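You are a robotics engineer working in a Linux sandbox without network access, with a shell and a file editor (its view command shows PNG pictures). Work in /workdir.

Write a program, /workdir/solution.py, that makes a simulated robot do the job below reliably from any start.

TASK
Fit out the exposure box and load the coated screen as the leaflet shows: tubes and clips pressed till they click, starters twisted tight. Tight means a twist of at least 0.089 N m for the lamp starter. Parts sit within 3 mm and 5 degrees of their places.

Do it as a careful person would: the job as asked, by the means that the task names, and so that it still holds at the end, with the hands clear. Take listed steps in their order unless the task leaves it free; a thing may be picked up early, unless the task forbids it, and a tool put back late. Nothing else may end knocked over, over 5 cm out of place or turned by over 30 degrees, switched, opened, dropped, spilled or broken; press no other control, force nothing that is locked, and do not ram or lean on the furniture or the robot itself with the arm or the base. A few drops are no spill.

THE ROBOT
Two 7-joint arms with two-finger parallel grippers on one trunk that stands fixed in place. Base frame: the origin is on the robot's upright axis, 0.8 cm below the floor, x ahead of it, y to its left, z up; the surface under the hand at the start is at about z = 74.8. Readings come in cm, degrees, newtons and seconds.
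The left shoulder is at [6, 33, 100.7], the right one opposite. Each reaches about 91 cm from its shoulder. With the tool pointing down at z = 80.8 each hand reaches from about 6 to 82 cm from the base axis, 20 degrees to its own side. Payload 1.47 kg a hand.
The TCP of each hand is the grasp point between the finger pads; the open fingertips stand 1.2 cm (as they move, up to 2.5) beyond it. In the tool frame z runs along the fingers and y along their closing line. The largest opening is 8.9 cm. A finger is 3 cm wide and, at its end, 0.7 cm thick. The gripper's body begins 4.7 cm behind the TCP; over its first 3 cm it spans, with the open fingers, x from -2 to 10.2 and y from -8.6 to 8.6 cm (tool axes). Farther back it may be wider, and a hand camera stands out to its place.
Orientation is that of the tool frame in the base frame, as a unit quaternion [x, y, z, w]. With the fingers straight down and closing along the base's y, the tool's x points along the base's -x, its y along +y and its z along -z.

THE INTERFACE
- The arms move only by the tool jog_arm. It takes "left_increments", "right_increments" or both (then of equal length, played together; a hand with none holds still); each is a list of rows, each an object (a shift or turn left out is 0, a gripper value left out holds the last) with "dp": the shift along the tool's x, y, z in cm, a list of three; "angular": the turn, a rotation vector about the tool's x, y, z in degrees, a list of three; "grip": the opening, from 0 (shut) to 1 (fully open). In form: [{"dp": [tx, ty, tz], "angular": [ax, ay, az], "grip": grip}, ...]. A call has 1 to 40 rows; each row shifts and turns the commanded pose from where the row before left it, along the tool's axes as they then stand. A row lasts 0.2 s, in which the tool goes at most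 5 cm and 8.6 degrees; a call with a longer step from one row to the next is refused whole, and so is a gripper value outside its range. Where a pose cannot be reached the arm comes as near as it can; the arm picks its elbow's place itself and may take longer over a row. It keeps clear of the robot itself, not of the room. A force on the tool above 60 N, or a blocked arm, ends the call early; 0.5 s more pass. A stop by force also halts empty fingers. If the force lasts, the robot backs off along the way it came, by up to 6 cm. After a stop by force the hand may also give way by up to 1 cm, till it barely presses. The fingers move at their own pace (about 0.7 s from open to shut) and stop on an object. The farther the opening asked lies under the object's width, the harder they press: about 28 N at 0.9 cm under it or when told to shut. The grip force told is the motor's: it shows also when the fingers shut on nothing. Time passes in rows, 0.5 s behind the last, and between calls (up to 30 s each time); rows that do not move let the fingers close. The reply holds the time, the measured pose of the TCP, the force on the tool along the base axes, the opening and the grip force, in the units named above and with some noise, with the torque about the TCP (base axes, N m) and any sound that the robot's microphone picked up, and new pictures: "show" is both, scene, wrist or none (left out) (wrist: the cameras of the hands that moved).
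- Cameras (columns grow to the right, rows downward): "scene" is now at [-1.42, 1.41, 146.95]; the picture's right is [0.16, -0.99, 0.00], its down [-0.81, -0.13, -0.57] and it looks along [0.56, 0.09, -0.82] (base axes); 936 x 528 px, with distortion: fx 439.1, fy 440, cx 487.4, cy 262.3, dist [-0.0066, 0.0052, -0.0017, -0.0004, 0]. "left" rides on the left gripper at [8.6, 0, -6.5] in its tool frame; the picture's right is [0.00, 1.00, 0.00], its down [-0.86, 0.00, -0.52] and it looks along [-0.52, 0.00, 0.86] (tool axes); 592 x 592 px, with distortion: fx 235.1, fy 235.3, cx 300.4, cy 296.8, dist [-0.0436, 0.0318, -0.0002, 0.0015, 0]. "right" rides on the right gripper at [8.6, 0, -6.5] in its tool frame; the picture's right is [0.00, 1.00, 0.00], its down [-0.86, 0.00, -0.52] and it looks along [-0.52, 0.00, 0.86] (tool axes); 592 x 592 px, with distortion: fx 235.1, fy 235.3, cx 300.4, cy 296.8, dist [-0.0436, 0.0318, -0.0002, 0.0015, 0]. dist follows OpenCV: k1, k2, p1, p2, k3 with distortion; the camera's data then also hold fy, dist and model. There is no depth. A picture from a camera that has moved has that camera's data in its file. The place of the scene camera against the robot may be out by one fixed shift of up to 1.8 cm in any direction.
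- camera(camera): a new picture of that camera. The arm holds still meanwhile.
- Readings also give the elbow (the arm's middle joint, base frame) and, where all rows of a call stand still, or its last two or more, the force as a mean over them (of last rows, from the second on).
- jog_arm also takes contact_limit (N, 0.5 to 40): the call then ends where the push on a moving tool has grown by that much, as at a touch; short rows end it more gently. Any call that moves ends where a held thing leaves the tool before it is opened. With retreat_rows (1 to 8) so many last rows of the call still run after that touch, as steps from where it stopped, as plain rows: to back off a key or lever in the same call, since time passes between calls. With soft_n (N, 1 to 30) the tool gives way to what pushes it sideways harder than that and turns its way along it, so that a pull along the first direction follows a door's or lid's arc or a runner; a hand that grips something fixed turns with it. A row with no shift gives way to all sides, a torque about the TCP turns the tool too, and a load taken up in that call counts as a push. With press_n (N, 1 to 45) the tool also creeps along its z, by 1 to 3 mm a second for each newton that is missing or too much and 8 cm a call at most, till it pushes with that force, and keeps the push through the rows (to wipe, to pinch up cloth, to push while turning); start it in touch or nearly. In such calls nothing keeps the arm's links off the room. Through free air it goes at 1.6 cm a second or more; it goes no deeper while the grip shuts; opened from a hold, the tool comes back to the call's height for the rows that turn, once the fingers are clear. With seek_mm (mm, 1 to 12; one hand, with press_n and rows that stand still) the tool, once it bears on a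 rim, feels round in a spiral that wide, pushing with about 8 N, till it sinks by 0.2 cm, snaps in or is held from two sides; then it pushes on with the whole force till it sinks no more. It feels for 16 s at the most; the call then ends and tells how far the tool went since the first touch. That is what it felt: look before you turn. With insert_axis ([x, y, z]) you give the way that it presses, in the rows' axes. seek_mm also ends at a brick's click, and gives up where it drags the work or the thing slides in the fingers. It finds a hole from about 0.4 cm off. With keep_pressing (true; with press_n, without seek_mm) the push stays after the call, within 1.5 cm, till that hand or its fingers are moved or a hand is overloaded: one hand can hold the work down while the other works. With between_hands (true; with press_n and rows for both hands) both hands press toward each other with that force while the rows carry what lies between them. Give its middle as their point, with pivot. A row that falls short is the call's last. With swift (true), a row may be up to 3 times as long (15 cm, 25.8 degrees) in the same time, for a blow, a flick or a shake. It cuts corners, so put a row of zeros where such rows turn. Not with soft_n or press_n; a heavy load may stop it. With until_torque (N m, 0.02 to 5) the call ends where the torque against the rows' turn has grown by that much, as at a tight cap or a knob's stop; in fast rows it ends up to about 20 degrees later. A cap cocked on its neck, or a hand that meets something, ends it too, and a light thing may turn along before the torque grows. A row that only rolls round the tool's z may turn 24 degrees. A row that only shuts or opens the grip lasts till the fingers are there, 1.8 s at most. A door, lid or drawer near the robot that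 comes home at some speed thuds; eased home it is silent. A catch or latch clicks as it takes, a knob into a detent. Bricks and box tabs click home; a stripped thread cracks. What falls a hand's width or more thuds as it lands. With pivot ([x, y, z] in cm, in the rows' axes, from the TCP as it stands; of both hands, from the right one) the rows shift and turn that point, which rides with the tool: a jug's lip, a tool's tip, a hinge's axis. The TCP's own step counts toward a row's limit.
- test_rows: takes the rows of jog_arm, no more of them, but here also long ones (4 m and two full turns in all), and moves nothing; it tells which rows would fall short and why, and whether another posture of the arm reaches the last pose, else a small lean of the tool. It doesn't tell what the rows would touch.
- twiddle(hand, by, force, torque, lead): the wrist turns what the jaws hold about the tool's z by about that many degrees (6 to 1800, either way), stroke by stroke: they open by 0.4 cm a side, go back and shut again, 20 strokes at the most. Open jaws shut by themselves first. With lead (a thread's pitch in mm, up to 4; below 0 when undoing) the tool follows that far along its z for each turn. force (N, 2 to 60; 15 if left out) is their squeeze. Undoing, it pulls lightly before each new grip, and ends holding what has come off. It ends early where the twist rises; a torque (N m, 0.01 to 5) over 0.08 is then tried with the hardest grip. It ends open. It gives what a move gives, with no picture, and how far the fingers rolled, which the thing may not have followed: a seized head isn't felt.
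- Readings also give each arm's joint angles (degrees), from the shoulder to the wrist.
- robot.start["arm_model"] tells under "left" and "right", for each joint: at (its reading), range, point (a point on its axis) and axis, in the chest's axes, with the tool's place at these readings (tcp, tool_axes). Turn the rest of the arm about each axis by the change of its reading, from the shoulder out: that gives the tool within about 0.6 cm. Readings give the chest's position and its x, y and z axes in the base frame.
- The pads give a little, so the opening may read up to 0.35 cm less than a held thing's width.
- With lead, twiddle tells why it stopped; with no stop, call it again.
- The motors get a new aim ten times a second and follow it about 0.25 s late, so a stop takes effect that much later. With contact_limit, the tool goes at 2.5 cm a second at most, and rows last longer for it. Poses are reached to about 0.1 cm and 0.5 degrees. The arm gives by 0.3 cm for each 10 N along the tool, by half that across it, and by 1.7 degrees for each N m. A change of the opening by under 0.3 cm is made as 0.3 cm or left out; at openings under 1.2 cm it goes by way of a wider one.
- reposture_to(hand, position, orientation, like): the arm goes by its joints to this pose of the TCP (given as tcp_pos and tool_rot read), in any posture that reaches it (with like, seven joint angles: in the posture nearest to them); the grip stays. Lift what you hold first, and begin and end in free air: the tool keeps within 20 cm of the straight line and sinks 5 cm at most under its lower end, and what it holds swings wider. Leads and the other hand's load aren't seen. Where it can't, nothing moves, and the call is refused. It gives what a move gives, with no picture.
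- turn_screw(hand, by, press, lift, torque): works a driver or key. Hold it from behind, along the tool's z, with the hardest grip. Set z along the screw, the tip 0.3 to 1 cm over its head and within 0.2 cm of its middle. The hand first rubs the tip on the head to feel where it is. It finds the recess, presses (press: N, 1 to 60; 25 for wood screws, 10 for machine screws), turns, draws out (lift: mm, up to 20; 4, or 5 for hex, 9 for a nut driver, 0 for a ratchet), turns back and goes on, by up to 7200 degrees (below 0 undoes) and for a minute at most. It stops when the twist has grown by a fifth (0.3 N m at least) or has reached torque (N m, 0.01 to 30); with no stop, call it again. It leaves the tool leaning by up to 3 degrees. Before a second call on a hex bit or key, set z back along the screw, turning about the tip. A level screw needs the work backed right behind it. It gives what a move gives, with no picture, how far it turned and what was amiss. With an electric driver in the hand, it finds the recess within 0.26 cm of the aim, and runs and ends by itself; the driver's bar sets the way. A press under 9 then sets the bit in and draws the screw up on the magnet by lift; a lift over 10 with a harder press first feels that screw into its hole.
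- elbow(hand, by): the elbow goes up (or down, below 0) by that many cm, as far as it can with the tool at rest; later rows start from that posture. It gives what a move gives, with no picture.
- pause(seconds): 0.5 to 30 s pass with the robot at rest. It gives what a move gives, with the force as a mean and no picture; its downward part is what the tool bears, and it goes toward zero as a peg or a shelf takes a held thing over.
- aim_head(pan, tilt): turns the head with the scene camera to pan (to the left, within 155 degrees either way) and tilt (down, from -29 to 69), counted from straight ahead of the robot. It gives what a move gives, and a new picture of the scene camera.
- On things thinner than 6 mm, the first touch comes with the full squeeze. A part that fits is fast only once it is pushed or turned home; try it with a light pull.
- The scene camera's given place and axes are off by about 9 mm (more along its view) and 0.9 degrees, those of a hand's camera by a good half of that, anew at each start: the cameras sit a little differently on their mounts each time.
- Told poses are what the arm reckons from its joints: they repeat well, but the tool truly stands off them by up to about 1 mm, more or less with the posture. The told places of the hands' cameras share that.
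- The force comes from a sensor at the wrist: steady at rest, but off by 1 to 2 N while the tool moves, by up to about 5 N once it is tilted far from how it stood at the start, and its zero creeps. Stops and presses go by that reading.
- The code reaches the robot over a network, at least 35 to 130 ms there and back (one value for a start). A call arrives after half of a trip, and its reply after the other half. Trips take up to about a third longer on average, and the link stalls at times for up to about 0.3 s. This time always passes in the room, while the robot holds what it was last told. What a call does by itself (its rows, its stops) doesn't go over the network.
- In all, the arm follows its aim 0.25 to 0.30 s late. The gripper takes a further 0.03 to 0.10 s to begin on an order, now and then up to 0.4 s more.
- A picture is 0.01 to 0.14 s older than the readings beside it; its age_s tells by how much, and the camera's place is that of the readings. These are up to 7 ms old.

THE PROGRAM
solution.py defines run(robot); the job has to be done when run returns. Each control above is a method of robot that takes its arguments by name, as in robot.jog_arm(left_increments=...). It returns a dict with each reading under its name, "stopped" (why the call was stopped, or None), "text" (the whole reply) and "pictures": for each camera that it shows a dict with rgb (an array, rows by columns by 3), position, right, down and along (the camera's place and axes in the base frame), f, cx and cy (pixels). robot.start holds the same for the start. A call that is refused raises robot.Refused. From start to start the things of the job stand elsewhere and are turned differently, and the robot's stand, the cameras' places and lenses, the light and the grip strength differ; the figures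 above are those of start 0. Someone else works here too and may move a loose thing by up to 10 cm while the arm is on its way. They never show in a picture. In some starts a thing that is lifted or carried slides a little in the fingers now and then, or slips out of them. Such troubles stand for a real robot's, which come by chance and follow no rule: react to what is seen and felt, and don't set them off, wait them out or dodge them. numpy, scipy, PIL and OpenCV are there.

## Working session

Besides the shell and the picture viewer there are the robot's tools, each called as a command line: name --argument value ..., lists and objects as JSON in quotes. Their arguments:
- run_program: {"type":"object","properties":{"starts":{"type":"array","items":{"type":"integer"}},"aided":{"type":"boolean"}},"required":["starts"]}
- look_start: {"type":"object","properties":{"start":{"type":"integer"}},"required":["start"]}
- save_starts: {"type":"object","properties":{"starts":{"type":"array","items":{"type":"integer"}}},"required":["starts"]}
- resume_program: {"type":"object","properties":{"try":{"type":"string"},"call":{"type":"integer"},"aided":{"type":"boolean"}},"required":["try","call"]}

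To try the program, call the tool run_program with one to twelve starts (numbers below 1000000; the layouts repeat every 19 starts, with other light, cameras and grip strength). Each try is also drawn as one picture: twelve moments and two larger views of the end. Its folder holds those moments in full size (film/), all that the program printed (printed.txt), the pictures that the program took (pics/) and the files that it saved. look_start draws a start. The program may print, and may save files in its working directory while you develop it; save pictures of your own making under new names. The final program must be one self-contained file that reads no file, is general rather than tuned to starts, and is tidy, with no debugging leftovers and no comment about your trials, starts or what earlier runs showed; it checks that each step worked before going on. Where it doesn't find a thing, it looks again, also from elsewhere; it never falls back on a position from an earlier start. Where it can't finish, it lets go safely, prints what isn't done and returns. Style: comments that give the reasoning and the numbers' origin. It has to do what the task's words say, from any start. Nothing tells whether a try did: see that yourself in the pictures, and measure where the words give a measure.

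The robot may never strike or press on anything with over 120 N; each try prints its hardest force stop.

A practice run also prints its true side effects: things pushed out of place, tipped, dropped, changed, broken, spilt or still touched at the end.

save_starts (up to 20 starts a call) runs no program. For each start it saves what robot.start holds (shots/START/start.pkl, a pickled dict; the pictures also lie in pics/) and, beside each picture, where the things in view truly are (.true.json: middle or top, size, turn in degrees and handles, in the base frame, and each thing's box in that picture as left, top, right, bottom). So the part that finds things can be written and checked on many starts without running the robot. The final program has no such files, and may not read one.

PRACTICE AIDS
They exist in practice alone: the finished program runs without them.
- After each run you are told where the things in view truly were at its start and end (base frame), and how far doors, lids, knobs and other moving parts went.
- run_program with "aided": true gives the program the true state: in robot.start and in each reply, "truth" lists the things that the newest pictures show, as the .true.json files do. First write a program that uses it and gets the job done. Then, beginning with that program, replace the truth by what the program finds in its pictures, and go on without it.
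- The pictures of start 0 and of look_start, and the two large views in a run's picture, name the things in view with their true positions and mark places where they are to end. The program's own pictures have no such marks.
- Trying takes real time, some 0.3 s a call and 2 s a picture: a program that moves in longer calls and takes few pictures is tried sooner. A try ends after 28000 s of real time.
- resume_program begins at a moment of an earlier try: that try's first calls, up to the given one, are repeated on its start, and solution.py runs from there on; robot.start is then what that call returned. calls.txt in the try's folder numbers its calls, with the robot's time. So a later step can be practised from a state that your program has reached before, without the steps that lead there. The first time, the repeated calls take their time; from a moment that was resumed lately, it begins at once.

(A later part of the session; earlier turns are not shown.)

```bash
cd /workdir && cat dev/p5_bench.py
```

```text
# ---------------------------------------------------------------- what stands where

BENCH_GUESS = 74.3  # the bench is at about 74.8, and the robot stands up to 1 cm higher or lower
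WORK_AREA = ((15, 110), (-85, 105))  # all that the two arms can reach in front of the robot
SURE = 0.45  # share of its outline that a thing shows in fair light; look-alikes stay under it
LIKELY = 0.35
PRESENT = 0.25  # the share that it shows even in shade; a bare board gives about 0.1
LOOSE = (0.5, 0.5, 0.4, 15, 15, 15)  # how far a found thing may be off its first guess, cm and degrees
FIXED = 1e-3


class Bench:
    """What is known to stand where."""

    def __init__(self):
        self.box = None
        self.fixtures = [Thing(TRUNK, Pose())]
        self.loose = []
        self.fitted = {}  # seat: the part in it
        self.spots = collections.defaultdict(list)  # kind: (thing, pose on it) where it can be put down meanwhile
        self.mirages = collections.defaultdict(list)  # kind: places where one was not there on a closer look

    @property
    def level(self):
        return self.box.pose.p[2] if self.box else BENCH_GUESS

    def things(self, but=None):
        return [t for t in (self.box, *self.fixtures, *self.loose, *self.fitted.values()) if t and t is not but]

    def base(self, kind):
        """The thing that parts of this kind sit on."""
        return self.box if kind.base is BOX else self.fitted[kind.base.seats[0]]

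    def squatter(self, kind, seat):
        """A loose part that lies at this seat without being properly in it."""
        place = self.base(kind).pose(seat.p)
        return next((part for part in self.loose if part.kind is kind and norm(part.pose.p - place) < 3), None)

    def missing(self, kind):
        return len(kind.seats) - sum(t.kind is kind for t in self.things())

    def gap(self, points, but=None):
        """How near the points come to the box, the leaflet or a part."""
        return min((thing.distance(points).min() for thing in self.things(but) if thing.kind), default=3)

    def room(self, cloud, poses, but=None):
        """For each pose, how near the points that ride with it come to anything; one cloud, or one each."""
        clouds = np.broadcast_to(cloud, (len(poses), *np.shape(cloud)[-2:]))
        points = np.vstack([pose(own) for pose, own in zip(poses, clouds)])
        gaps = points[:, 2] - self.level
        low, high = points.min(0) - 3, points.max(0) + 3
        for thing in self.things(but):
            corners = thing.pose(thing.hull.cloud())
            if (corners.max(0) > low).all() and (corners.min(0) < high).all():
                near = points[:, 2] < corners[:, 2].max() + 3
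                gaps[near] = np.minimum(gaps[near], thing.distance(points[near]))
        return np.minimum(gaps.reshape(len(poses), -1).min(1), 3)

    def over(self, pose, height, cloud=hand_cloud(4.0)):
        """The pose raised, if need be, till the lowest point that rides with it is that high over the bench."""
        return pose.moved(UP * max(self.level + height - pose(cloud)[:, 2].min(), 0))

    def find(self, kind, views, count, grounds, sigma=LOOSE, area=WORK_AREA, least=SURE, tumbled=False):
        """Up to `count` things of a kind, besides the known ones, that show that share of their outline.

        What has `tumbled` may lean on something, so the likeliest places are then tried at a slant too."""
        def near(pose):
            return sorted((view for view in views if view.shows(view.project(pose.p), -20)),
                          key=lambda view: norm(view.pose.p - pose.p))

        def merit(result):
            return result[1] - 0.1 * sum(norm(result[0].p - p) < 2 for p in self.mirages[kind])

        known, tried, found = self.things(), [], []
        for ground, rest in itertools.product(grounds, kind.rests):
            for pose in suggest(kind, rest, views, known, self.level + ground, area, count + 5):
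                if len(near(pose)) >= min(len(views), 2):
                    tried.append(fit(kind.at(pose), near(pose), known, sigma))
        for _ in range(2 if tumbled else 0):
            tried.sort(key=merit, reverse=True)
            if sum(merit(result) > 0.6 for result in tried) < count:
                tried[:5] = [self.refit(kind.at(pose), near(pose)[:5], (1, 1, 1, 15, 15, 15), (10, 6, 3, 2),
                                        12 if kind.size > 5 else 35) for pose, _ in tried[:5]]
        for result in sorted(tried, key=merit, reverse=True):
            thing = kind.at(result[0])
            points = thing.pose(thing.cloud)
            if merit(result) > least and min([self.gap(points)] + [t.distance(points).min() for t in found]) > -0.55:
                found.append(thing)
        self.tried = tried  #DEV
        return found[:count]

    def refit(self, part, views, sigma, reaches, tilt=0):
        """Like fit(), but also from poses to which the outline would not lead: slid along itself, or tilted."""
        others = self.things(part)
        pose, share = fit(part, views, others, sigma, reaches)
        starts = [part.levelled(pose).nudged(np.r_[0, 0, 0, flat(yaw=yaw)([tilt, 0, 0])], pose(part.hull.middle))
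                  for yaw in range(0, 360, 60) if tilt]
        starts += [pose.moved(1.3 * k * way) for way in pose.R.T[part.hull.half > 7]
                   for k in (-4, -3, -2, -1, 1, 2, 3, 4) if share < 0.8]
        for start in starts:
            other, better = fit(part.at(start), views, others, sigma, reaches)
            if better > share + 0.03:
                pose, share = other, better
        return pose, share

    def measure(self, part, views, reaches=(6, 3, 2, 2)):
        """Fix a loose part from two or more views; returns the share of its outline that they show.

        It lies level or is propped on a board's edge. Any much smaller tilt is noise."""
        pose, share = self.refit(part, views, LOOSE, reaches, 17 if part.kind is CLIP else 0)
        if angle_between(pose.axis, part.levelled(pose).axis) < 0.75 * np.degrees(BOARD / (2 * part.kind.size)):
            pose = fit(part.at(part.levelled(pose)), views, self.things(part), (*LOOSE[:3], FIXED, FIXED, 5), (2, 2))[0]
        part.pose = pose
        return share

    def forget(self, part):
        self.loose.remove(part)
        self.mirages[part.kind].append(part.pose.p)

    def review(self, views, grounds=(0.7 * BOARD,), **search):
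        """Bring the loose parts up to date with the views: forget what has gone and find what is missing."""
        def plain(part):
            return [view for view in views if view.sees(part.pose(part.hull.middle), self.things(part))]

        self.recover_box([view for view in views if view.sees(self.box.pose.p, [])])
        for part in self.loose[:]:
            if len(plain(part)) > 1 and self.measure(part, plain(part)) < LIKELY:
                self.loose.remove(part)
        for kind in (SCREEN, PANE, PAD, TUBE, CLIP, WEIGHT, STARTER):  # the plainest first: they explain most
            found = self.find(kind, views, self.missing(kind), grounds, **search) if self.missing(kind) else []
            self.loose += found
            for part in found:
                self.measure(part, plain(part), (3, 2))

    def note_spots(self):
        """Places that are known to be level: where something lies level, under the tubes, and on the pane."""
        for part in self.loose:
            if part.kind is TUBE:
                rack = Thing(RACK, flat(part.pose.p, heading(part.pose.axis)))
                self.fixtures.append(rack)
                self.add_spots(rack, flat([0, 0, -1.3]), (STARTER, CLIP, WEIGHT))
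            if part.kind is PANE:
                for j, k in itertools.product(SIDES, SIDES):
                    self.add_spots(part, flat([10 * j, 4.5 * k, 0.5]), (STARTER, CLIP))
                for yaw in (0, 45, -45):
                    self.add_spots(part.at(part.pose), flat(yaw=yaw), (SCREEN, PAD))
            if part.kind is TUBE or part.pose.axis[2] > 0.99 + 0.009 * (not part.kind.period):
                self.spots[part.kind].append((part.at(part.pose), Pose()))

    def add_spots(self, thing, place, kinds):
        for kind in kinds:
            self.spots[kind] += [(thing, place @ flat(yaw=yaw) @ rest) for rest in kind.rests
                                 for yaw in ((0,) if rest.axis[2] > 0.9 else (0, 90, 180, 270))]

    def lies_at(self, part, goal, views, limit):
        """Measure a part, and tell whether it is within `limit` cm of a pose, and 15 degrees for each cm."""
        pose, share = fit(part.at(goal), views, self.things(part), (0.3, 0.3, 0.2, 2, 2, 2))
        off = goal.step_to(pose)
        there = share > PRESENT and max(norm(off[:2]), abs(off[2]), norm(off[3:]) / 15) < limit
        part.pose = goal.nudged(off * [1, 1, 0, 0, 0, 1]) if there else pose
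        return there

    def move_box(self, pose):
        """The fitted parts go along with the box."""
        step, pivot = self.box.pose.step_to(pose), self.box.pose.p
        for thing in (self.box, *self.fitted.values()):
            thing.pose = thing.pose.nudged(step, pivot)

    def follow_box(self, views):
        """Fix the box anew. Each arm's told poses are off in their own way, and pressing can shift it."""
        pose, share = fit(self.box, views, self.things(), (0.3, 0.3, 0.1, FIXED, FIXED, 0.5),
                          riders=list(self.fitted.values()))
        if share < LIKELY:
            raise Trouble("the box is not where it was")
        self.move_box(pose)

    def recover_box(self, views):
        """If someone has moved the box, find it again; they move things by 10 cm at the most."""
        box, sigma = self.box, (1, 1, FIXED, FIXED, FIXED, 3)
        riders = list(self.fitted.values())
        if len(views) < 2 or fit(box, views, self.things(), sigma, riders=riders)[1] > SURE:
            return
        before = box.pose
        for guess in suggest(BOX, Pose(), views, [], self.level, [both(32, middle) for middle in before.p[:2]], 4):
            self.move_box(flat(guess.p, before.yaw + wrap(guess.yaw - before.yaw, 180)))
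            pose, share = fit(box, views, self.things(), sigma, (14, 9, 6, 3, 2, 2), riders=riders)
            if share > SURE:
                return self.move_box(pose)
        self.move_box(before)


# ---------------------------------------------------------------- planning

# pose: the part's, as it is held. tip, slide: how far and in which way the arm can tip the pane up there.
Option = collections.namedtuple("Option", "cost arm hold pose opening tip slide", defaults=(0, 0))
Move = collections.namedtuple("Move", "cost part take put seat")  # no seat: it is only put down on the way
NO_WAY = 1e3
IMPOSSIBLE = Move(NO_WAY, None, None, None, None)
DETOUR = 4.0  # the cost of putting a part down and taking it anew; 12 degrees of lean cost 1


def cost_of(choice):
    return choice.cost


def cheapest(pairs):
    """Of pairs of a key and an Option, a dict of the cheapest Option for each key."""
    return dict(sorted(pairs, key=lambda pair: -pair[1].cost))


class Planner:
    """Chooses arms, holds and ways that are within reach and clear of everything."""

    def __init__(self, bench, arms):
        self.bench, self.arms = bench, arms
        self.failures = []  # (arm, tool pose) of each try that went wrong, so that the next is made otherwise

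    def options(self, part, poses, holds, taking, turns=(Pose(),)):
        """The cheapest Option for each arm and hold, of those that serve the part at one of the poses.

        `turns` are the poses, in its own frame, that the part is to be turned through there."""
        pairs = [(hold, pose) for hold in holds for pose in poses if (pose @ hold.tool).axis[2] < -0.5]
        if not pairs:
            return {}
        tools = [pose @ turned @ hold.tool for hold, pose in pairs for turned in turns]

        def least(values):
            return np.reshape(values, (len(pairs), -1)).min(1)

        # The fingers come in with 0.8 cm to spare on each side, or with 0.3 where it is cramped.
        gaps, widths = (1.6, 0.6), np.repeat([hold.width for hold, _ in pairs], len(turns))
        room = np.array([least(self.bench.room([hand_cloud(w + gap) for w in widths], tools, part)) for gap in gaps])
        cramp = np.where(room > 0.08, 4 * np.maximum(0.7 - room, 0), NO_WAY) + [[0.0], [1.0]]
        effort = cramp.min(0) + [hold.cost + angle_between((pose @ hold.tool).axis, -UP) / 12 for hold, pose in pairs]
        if taking:
            effort += NO_WAY * (least(self.bench.room([jaw_cloud(w) for w in widths], tools, part)) < 0.08)
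            sights = unit([tool(CAMERA) + 2 * UP - poses[0].p for tool in tools])
            effort += 2.5 * (least(cast(self.bench.things(part), poses[0].p + 0.3 * UP, sights)[0]) < 15)
        usable = []
        for arm in self.arms:
            spare = least(np.minimum(arm.solve(tools)[1], arm.solve([t.moved(9 * UP) for t in tools])[1] + 4))
            wound = -least(-np.abs(arm.bearings(tools) - 180))
            cost = effort + wound / 300 + np.where(spare > 0, np.maximum(15 - spare, 0) / 6, NO_WAY)
            for failed in (tool for who, tool in self.failures if who is arm):
                cost += DETOUR * (least([norm(t.p - failed.p) / 4 + norm(t.R - failed.R) for t in tools]) < 1)
            for k in np.flatnonzero(cost < NO_WAY):
                hold, pose = pairs[k]
                usable.append(((arm, hold), Option(cost[k], arm, hold, pose, hold.width + gaps[cramp[:, k].argmin()])))
        return cheapest(usable)

    def lifting_options(self, kind, *where):
        """The pane's weight is only known once it is held, so holds that can tip it up far are preferred."""
        if kind is not PANE:
            return self.options(*where)
        return cheapest((key, option._replace(cost=option.cost + (58 - tip) / 4 + slide, tip=tip, slide=slide))
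                        for tip, slide in ((0, 0), *itertools.product((58, 46, 34), (0, 0.2, 0.42)))
                        for key, option in self.options(*where, [tipped(tip * k / 4, slide) for k in range(5)]).items())

    def twisting_options(self, *where):
        """A starter needs a good quarter turn, if need be in two strokes."""
        return cheapest((key, option._replace(cost=option.cost + price)) for n, price in ((5, 0), (3, DETOUR))
                        for key, option in self.options(*where, [flat(yaw=-26 * k) for k in range(n)]).items())

    def takes(self, part, pose, either_end):
        kind = part.kind
        if kind is STARTER and abs(pose.axis[2]) < 0.7:  # its holds are made for a level frame
            poses = [p for p in kind.twins(pose, either_end) if abs(p.R[2, 1]) < 0.1]
            return self.options(part, poses, [CROSSWISE, *FETCHING], True)
        return self.lifting_options(kind, part, kind.twins(pose, kind is TUBE), kind.holds, True)

    def puts(self, kind, seat):
        goals = kind.twins(self.bench.base(kind).pose @ seat, kind is TUBE)
        where = self.bench.squatter(kind, seat), goals, kind.holds, False
        return self.twisting_options(*where) if kind is STARTER else self.lifting_options(kind, *where)

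    def stopovers(self, part):
        """For each free spot, the Options for setting the part down there, or for taking it from there."""
        result = []
        for thing, place in self.bench.spots[part.kind]:
            rest = thing.pose @ place
            points = rest(part.cloud)
            if self.bench.gap(points[points[:, 2] > points[:, 2].min() + 0.45], part) > 0.05:
                result.append(self.takes(part, rest, False))
        return result

    def put_down(self, arm):
        """The best Option for being rid of what an arm holds."""
        key = arm, arm.hold
        return min((there[key] for there in self.stopovers(arm.part) if key in there), key=cost_of, default=None)

    @staticmethod
    def leg(part, seat, takes, puts, onward=0.0):
        """The cheapest Move without a stop: one hand and one hold, or a starter passed to the other hand."""
        pairs = [(take, puts[key]) for key, take in takes.items() if key in puts]
        pairs += [(take, put) for take in takes.values() if take.hold is CROSSWISE
                  for put in puts.values() if put.arm is not take.arm and put.hold in STARTER.holds]
        return min((Move(take.cost + put.cost + onward, part, take, put, seat) for take, put in pairs),
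                   key=cost_of, default=IMPOSSIBLE)

    def onward_costs(self, stopovers, puts):
        """For each stopover, the cost of going on from there to the seat, with one more stop at the most."""
        direct = [DETOUR + self.leg(None, None, there, puts).cost for there in stopovers]
        best = np.argsort(direct)[:6]
        return [min(cost, *(DETOUR + self.leg(None, None, there, stopovers[k], direct[k]).cost for k in best))
                for there, cost in zip(stopovers, direct)]

    def best_move(self, part, seat, takes, puts, stopovers, onward):
        """The first leg of the cheapest way that gets a part to a seat."""
        if self.bench.squatter(part.kind, seat) not in (None, part):
            return IMPOSSIBLE
        askew = part.kind is CLIP and part.pose.axis[2] < 0.995  # its hole is tight, so better stand it level first
        return min([self.leg(part, seat, takes, puts, 2 * DETOUR * askew),
                    *(self.leg(part, None, takes, there, cost) for there, cost in zip(stopovers, onward))], key=cost_of)

    def next_move(self, kind):
        """Pair the loose parts with the empty seats as cheaply as can be, and begin with the easiest."""
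        parts = [part for part in self.bench.loose if part.kind is kind]
        seats = [seat for seat in kind.seats if seat not in self.bench.fitted]
        if not parts:
            raise Trouble(f"no {kind.name} is to be seen")
        takes = {part: self.takes(part, part.pose, not part.ends_known) for part in parts}
        puts = {seat: self.puts(kind, seat) for seat in seats}
        for roundabout in (False, True):
            stopovers = self.stopovers(parts[0].at(Pose())) if roundabout else []
            onward = {seat: self.onward_costs(stopovers, puts[seat]) for seat in seats}
            table = {(part, seat): self.best_move(part, seat, takes[part], puts[seat], stopovers, onward[seat])
                     for part in parts for seat in seats}
            moves = min(([table[pair] for pair in zip(parts, order)]
                         for order in itertools.permutations(seats, len(parts))),
                        key=lambda pairing: sum(move.cost for move in pairing))
            if max(move.cost for move in moves) < 2 * DETOUR:
                break
        move = min(moves, key=cost_of)
        if move.cost >= NO_WAY:
            raise Trouble(f"no hand can take the {kind.name} to its place")
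        return move

    def allows(self, arm, pose):
        return arm.solve([pose])[1][0] > -9 and self.bench.room(hand_cloud(arm.hold.width), [pose])[0] > 0.08

    def route(self, arm, goal):
        """The lowest way to a pose that keeps the hand and its load clear of everything."""
        cloud = hand_cloud(np.ceil(min(arm.width, 8.0)))
        if arm.part:
            cloud = np.vstack([cloud, arm.grasp(arm.part.cloud)])
        # 8.5 cm is over any loose part, also one that was moved unseen.
        for height, tuck in itertools.product((8.5, 10, 11.5, 14, 16, 18, 23, 29), (99, 72, 64, 55, 46)):
            poses = arm.route(*(self.bench.over(pose, height, cloud) for pose in (arm.pose, goal)), tuck)
            spare = arm.solve([arm.pose, *poses])[1]
            if self.bench.room(cloud, poses).min() > 1.2 and spare.min() >= min(spare[0] - 2, -9):
                return poses + [goal]
        raise Trouble("there is no free way for the arm")

    def viewpoints(self, arm, target, distance, number=3):
        """Poses from which the hand's camera sees a point, from as different sides as the arm allows."""
        poses, flaws = [], []
        for yaw, lean, more in itertools.product(range(0, 360, 12), (0, 20, -15, -30), (0, 8)):
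            tool = aimed((0, 0, 0), yaw, (0, lean))
            # A ray 24 degrees off the tool's axis passes the fingers well.
            poses.append(tool.moved(target - tool(CAMERA + (distance + more) * turn([0, -24, 0])[:, 2])))
            flaws.append(abs(lean) / 3 + more)
        usable = (arm.solve(poses)[1] > 5) & (self.bench.room(hand_cloud(8.0), poses) > 2.9)
        usable &= [norm((pose.p - arm.shoulder)[:2]) > 26 for pose in poses]
        poses, flaws = [pose for pose, ok in zip(poses, usable) if ok], np.array(flaws)[usable]
        if not poses:
            return []
        eyes = np.array([pose(CAMERA) for pose in poses])
        chosen = [int(np.argmin(arm.bearings(poses) / 8 + flaws))]
        while len(chosen) < number:
            apart = np.min([np.linalg.norm(eyes - eyes[k], axis=1) for k in chosen], 0)
            chosen.append(int(np.argmax(apart - flaws)))
        return sorted((poses[k] for k in chosen), key=lambda pose: arm.bearings([pose])[0])
```

```bash
cd /workdir && sed -n 1,260p dev/p6_job.py
```

```text
# ---------------------------------------------------------------- the job

TIGHT = 0.089  # N m, from the task
TOUCH = 3.0  # N: a clear touch that shifts nothing
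BEARABLE = 50  # N cm; a moment of 70 or more prises the fingers open
SEATED = 0.2  # cm: the task allows 0.3, and the cameras are good to about 0.1


class Job:
    def __init__(self, robot):
        self.robot = robot
        self.arms = [Arm(robot, side) for side in ("left", "right")]
        self.bench = Bench()
        self.planner = Planner(self.bench, self.arms)
        self.focus = None  # where work was last done: the first place to look when something is amiss
        self.attempt = None  # the arm and the tool's pose of that work

    # -- getting about

    def other(self, arm):
        return self.arms[arm is self.arms[0]]

    def rest_pose(self, arm):
        """Out to its own side, where it is clear of the other arm and of the head's view."""
        return arm.polar(32, 45 * arm.sign, BENCH_GUESS + 32)

    def park(self, arm):
        if norm(arm.pose.p - self.rest_pose(arm).p) > 3:
            self.swing_to(arm, self.rest_pose(arm))

    def travel(self, arm, goal, opening=None):
        self.park(self.other(arm))
        self.swing_to(arm, goal, opening)

    def swing_to(self, arm, goal, opening=None):
        pace = 0.5 if arm.part and arm.lever() > 5 else 1.0  # a jolt could prise it from the fingers
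        for _ in range(3):
            arm.go(*self.planner.route(arm, goal), shift=pace * ROW_SHIFT, turning=pace * ROW_TURN, opening=opening)
            arm.raise_elbow()
            miss = arm.pose.step_to(goal)
            if norm(miss[:3]) < 1.5 and norm(miss[3:]) < 4:
                return
            # A joint has met its stop. Sort that out high up.
            high = arm.polar(45, heading(arm.pose.p - arm.shoulder), self.bench.level + 30)
            arm.go(arm.pose.moved(UP * max(high.p[2] - 4 - arm.pose.p[2], 0)))
            arm.reposture(high)
        raise Trouble("the arm does not get where it should")

    # -- looking

    def looks(self, arm, poses):
        views = []
        for pose in poses:
            self.travel(arm, pose, FULL_OPENING)
            views.append(arm.look())
        return views

    def sweep(self, arm):
        """Four pictures from above that cover all that the arm can reach."""
        poses = [arm.polar(radius, outward * arm.sign, self.bench.level + 29, 180, 0, 25)
                 for radius, outward in ((52, -42), (60, -10), (58, 25), (37, 10))]
        return self.looks(arm, [pose for pose in poses if self.bench.room(hand_cloud(8.0), [pose])[0] > 2])

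    def look_at_box(self, arm):
        return self.looks(arm, self.planner.viewpoints(arm, self.bench.box.pose([0, 0, 4]), 34))

    def glances(self):
        """Pictures of the whole bench, one by one as they are needed: from the head, then from the hands."""
        for aside, tilt in ((0, 48), (-20, 42), (20, 54)):
            reply = self.robot.aim_head(pan=self.robot.start["head pan, tilt"][0] + aside, tilt=tilt)
            yield View(reply["pictures"]["scene"])
        for arm in () if self.bench.box else self.arms:
            yield from self.sweep(arm)

    def find_box(self):
        """A first place for the box and for the leaflet behind it, good to some 3 cm."""
        bench, leaflets = self.bench, []
        for view in self.glances():
            bench.box = bench.box or next(iter(bench.find(BOX, [view], 1, [0], (2, 2, 2, 1, 1, 4))), None)
            if bench.box:
                behind = ((bench.box.pose.p[0] + 10, 115), both(45, bench.box.pose.p[1]))
                leaflets = bench.find(LEAFLET, [view], 1, [0], (2, 2, 0.5, FIXED, FIXED, 6), behind)
                if leaflets:
                    break
        if not bench.box:
            raise Trouble("the exposure box is not to be seen")
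        drop = (BENCH_GUESS - bench.level) * UP  # the head's camera knows its own height less well than that
        bench.fixtures += [leaflet.at(leaflet.pose.moved(drop)) for leaflet in leaflets]
        bench.box.pose = flat(bench.box.pose.p + drop, bench.box.pose.yaw)

    def calibrate(self, arm, views, sigma):
        """Find how the hand's camera sits, and with that where the box truly is and which way round."""
        box = self.bench.box
        box.pose, _ = fit(box, views, [], sigma, (32, 20, 14, 10, 6, 4), mount=arm.mount)
        box.pose = max((box.pose, box.pose @ flat(yaw=180)), key=lambda p: fit(box.at(p), views, [], sigma, (3, 2))[1])
        box.pose, share = fit(box, views, [], sigma, (3, 2, 2), mount=arm.mount)
        if share < SURE:
            raise Trouble(f"the {arm.side} camera does not make out the box")

    def survey(self):
        for arm in reversed(self.arms):
            arm.reposture(self.rest_pose(arm))
        self.find_box()
        views, sigma = [], (2, 2, 2, FIXED, FIXED, 3)
        for arm in sorted(self.arms, key=lambda a: norm(a.shoulder - self.bench.box.pose.p)):
            own = self.look_at_box(arm) + self.sweep(arm)
            self.calibrate(arm, [v for v in own if v.sees(self.bench.box.pose.p, [])], sigma)
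            views, sigma = views + own, (0.05, 0.05, 0.03, FIXED, FIXED, 0.1)  # the arms agree to a millimetre
        self.bench.review(views)
        self.bench.note_spots()

    def look_again(self, kind):
        """Bring the picture of the bench up to date: first where work was last done, then everywhere."""
        bench = self.bench
        # A part may lie on a board, on the box's floor, on the pane or the pad, or on the guides of its seat.
        on_guides = (bench.base(kind).pose @ kind.seats[0]).p[2] - kind.rests[0].p[2] + kind.lead / 2
        tops = [on_guides] + [p.pose.p[2] + top for p in bench.fitted.values()
                              for under, top in ((PANE, 0.5), (PAD, 3.0)) if p.kind is under]
        grounds = [0.7 * BOARD, 1.5, 3.0, *np.unique(np.round(vec(*tops) - bench.level))]
        if self.focus is not None:
            arm = min(self.arms, key=lambda a: norm(a.shoulder - self.focus))
            views = self.looks(arm, self.planner.viewpoints(arm, vec(*self.focus[:2], bench.level + 3), 30))
            area = [both(14 + kind.size, middle) for middle in self.focus[:2]]  # someone may move a thing by 10 cm
            bench.review(views, grounds, area=area, tumbled=True)
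        if bench.missing(kind):
            views = [view for arm in self.arms for view in self.look_at_box(arm) + self.sweep(arm)]
            bench.review(views, grounds, least=LIKELY, tumbled=True)  # the closer look before taking it will tell

    def aside(self, arm, pose):
        """A pose 7 cm to one side: a picture from there and one from the pose itself give depth."""
        poses = [pose.moved(7 * k * unit(pose.R[:, 1] * LEVEL)) for k in SIDES]
        score = np.minimum(arm.solve(poses)[1], 20 * (self.bench.room(hand_cloud(6.0), poses) - 1.5))
        return poses[np.argmax(score)] if score.max() > -3 else pose

    # -- taking

    def locate(self, part, views):
        """Fix a loose part from the newest views. Tells whether it lay still, for someone may move it."""
        bench, before = self.bench, part.pose
        if len(outline(part, views[-1], bench.things(part))[0]) <= 12:  # something is in front of it
            return True
        part.pose, share = bench.refit(part, views[-1:], (0.5, 0.5, 0.1, 2, 2, 4), (9, 5, 3, 2))
        still = norm(part.pose.p - before.p) < 0.8
        if len(views) > 1 and share > PRESENT and still:
            share = bench.measure(part, views, (4, 3, 2, 2)) - 0.05
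        if share < PRESENT:
            bench.forget(part)
            raise Trouble(f"the {part.kind.name} is not where it was")
        return still

    def pick(self, part, take, put):
        """Take a part, unless it lies so differently from what was thought that a new plan is needed."""
        arm, hold = take.arm, take.hold
        tool = take.pose @ hold.tool
        part.pose, self.focus, self.attempt = take.pose, take.pose.p, (arm, tool)
        clear = part.pose(part.cloud)[:, 2].max() - self.bench.level + 1.2
        self.travel(arm, self.aside(arm, self.bench.over(tool, max(clear + 2, 9))), take.opening)
        views = [arm.look()]
        self.locate(part, views)
        arm.go(self.bench.over(part.pose @ hold.tool, max(clear + 2, 9)), shift=2.0)
        self.descend(arm, self.bench.over(part.pose @ hold.tool, clear))
        views.append(arm.look())
        still = self.locate(part, views)
        if not still or norm(part.pose.p - take.pose.p) > 1.0 or angle_between(part.pose.axis, take.pose.axis) > 8:
            return False
        tool = part.pose @ hold.tool
        arm.settle(self.bench.over(tool, clear - 0.7))
        self.descend(arm, tool.moved(0.25 * UP))
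        arm.tare()
        arm.settle(tool)
        if arm.push[2] > 1.5:  # a fingertip is on a board's edge
            arm.nudge(UP * (arm.push[2] / STIFFNESS[2] + 0.15))
        self.close_on(arm, part, hold)
        self.bench.loose.remove(part)
        if part.kind is PANE:
            self.tip_up(arm, min(take.tip, put.tip), take.slide)
        arm.go(arm.pose.moved(4 * UP), shift=1.0)
        part.weight = max(-arm.push[2], 0) * (0.6 if part.tip else 1)  # a lid's far edge bears the rest
        if arm.lever() > 5:  # it will sag, and the way must allow for that
            self.measure_grasp(arm)
        return True

    def tip_up(self, arm, steepest, slide):
        """Weigh the pane while its far edge still rests, and tip it up till the fingers can bear its leverage.

        Its middle lies 10.7 cm from the pads, 8 degrees below the level."""
        part, level = arm.part, arm.part.pose
        arm.nudge(0.8 * UP)
        about_edge = 100 * arm.moment + np.cross(arm.pose.p - level(HINGE * LEVEL), arm.push)
        weight = max(about_edge @ level.R[:, 0] / HINGE[1], 1.0)
        part.tip = np.clip(np.degrees(np.arccos(min(BEARABLE / (10.7 * weight), 1))) - 8, 0, steepest)
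        if part.tip:
            self.tip(arm, level, part.tip, slide)

    def tip(self, arm, level, degrees, slide=0.0):
        """Turn the held pane like a lid, till it stands at that angle over its level pose."""
        now = angle_between(arm.part.pose.axis, level.axis)
        angles = np.linspace(now, degrees, 2 + int(abs(now - degrees) / 2))
        arm.go(*(level @ tipped(angle, slide) @ arm.grasp.inv() for angle in angles), shift=1.0)

    def descend(self, arm, pose):
        """Go gently, and back out if anything is in the way."""
        start = arm.pose
        arm.go(pose, shift=0.5, turning=4.0, contact_limit=5)
        if norm(arm.pose.p - pose.p) > 0.5:
            arm.go(start, shift=1.0)
            raise Trouble("something is in the hand's way")

    def close_on(self, arm, part, hold):
        opening = arm.width
        arm.grip(0)
        if abs(arm.width - hold.width) > 0.4:
            arm.grip(opening)
            raise Trouble(f"the fingers did not close on the {part.kind.name}")
        grasp = arm.pose.inv() @ part.pose
        pinched = grasp(hold.tool([0, 0, 1.5]))
        arm.part, arm.hold, arm.grasp = part, hold, grasp.moved([0, -pinched[1], 0])  # the pads centre it

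    def measure_grasp(self, arm, suspect=False):
        """See how the part sits in the fingers now. Returns the picture, with the part as cover."""
        view, part = arm.look(), arm.part
        part.pose = fit_in_hand(part, arm.pose, view, self.bench.things(), suspect)
        arm.grasp = arm.pose.inv() @ part.pose
        view.hand.append(part.at(part.pose))
        return view

    def hand_over(self, giver, hold):
        """Pass a starter between the hands, from a crosswise hold to one from its end or back.

        The two tools meet in a V in front of the chest, each on its own half of the starter."""
        taker, part = self.other(giver), giver.part
        across = giver if giver.hold is CROSSWISE else taker
        meeting = aimed([45, 0, self.bench.level + 21], -90 * across.sign, (0, -48)) @ CROSSWISE.tool.inv()
        self.travel(giver, meeting @ giver.hold.tool)
        self.focus = meeting.p
        self.measure_grasp(giver)
        slid = (giver.hold.tool @ giver.grasp).p
        if norm(slid) > 0.6:
            raise Trouble("the starter has slid in the fingers")
        # Along the starter the taker keeps its distance from the giver's fingers, wherever the starter is.
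        tool = giver.pose @ giver.hold.tool.inv() @ Pose([*slid[:2], 0.08]) @ hold.tool
        if hold is CROSSWISE:
            tool = tool.moved(-0.16 * meeting.axis)
        way_in = tool.axis if hold is CROSSWISE else -meeting.axis
        self.swing_to(taker, tool.moved(-9 * way_in), hold.width + 1.4)
        taker.settle(tool.moved(-3 * way_in))
        self.descend(taker, tool)
        self.close_on(taker, part, hold)
        giver.let_go()
        giver.grip(hold.width + 1.2)
        giver.go(giver.pose.moved(-6 * giver.pose.axis if giver is across else 6 * meeting.axis), shift=1.5)

    # -- placing

    def hover(self, put, goal, lead, again=False):
        """Bring the held part to just over the place where its guides begin; return the tool's last pose.

        goal() gives the part's pose in its place, by what is known at the time."""
```

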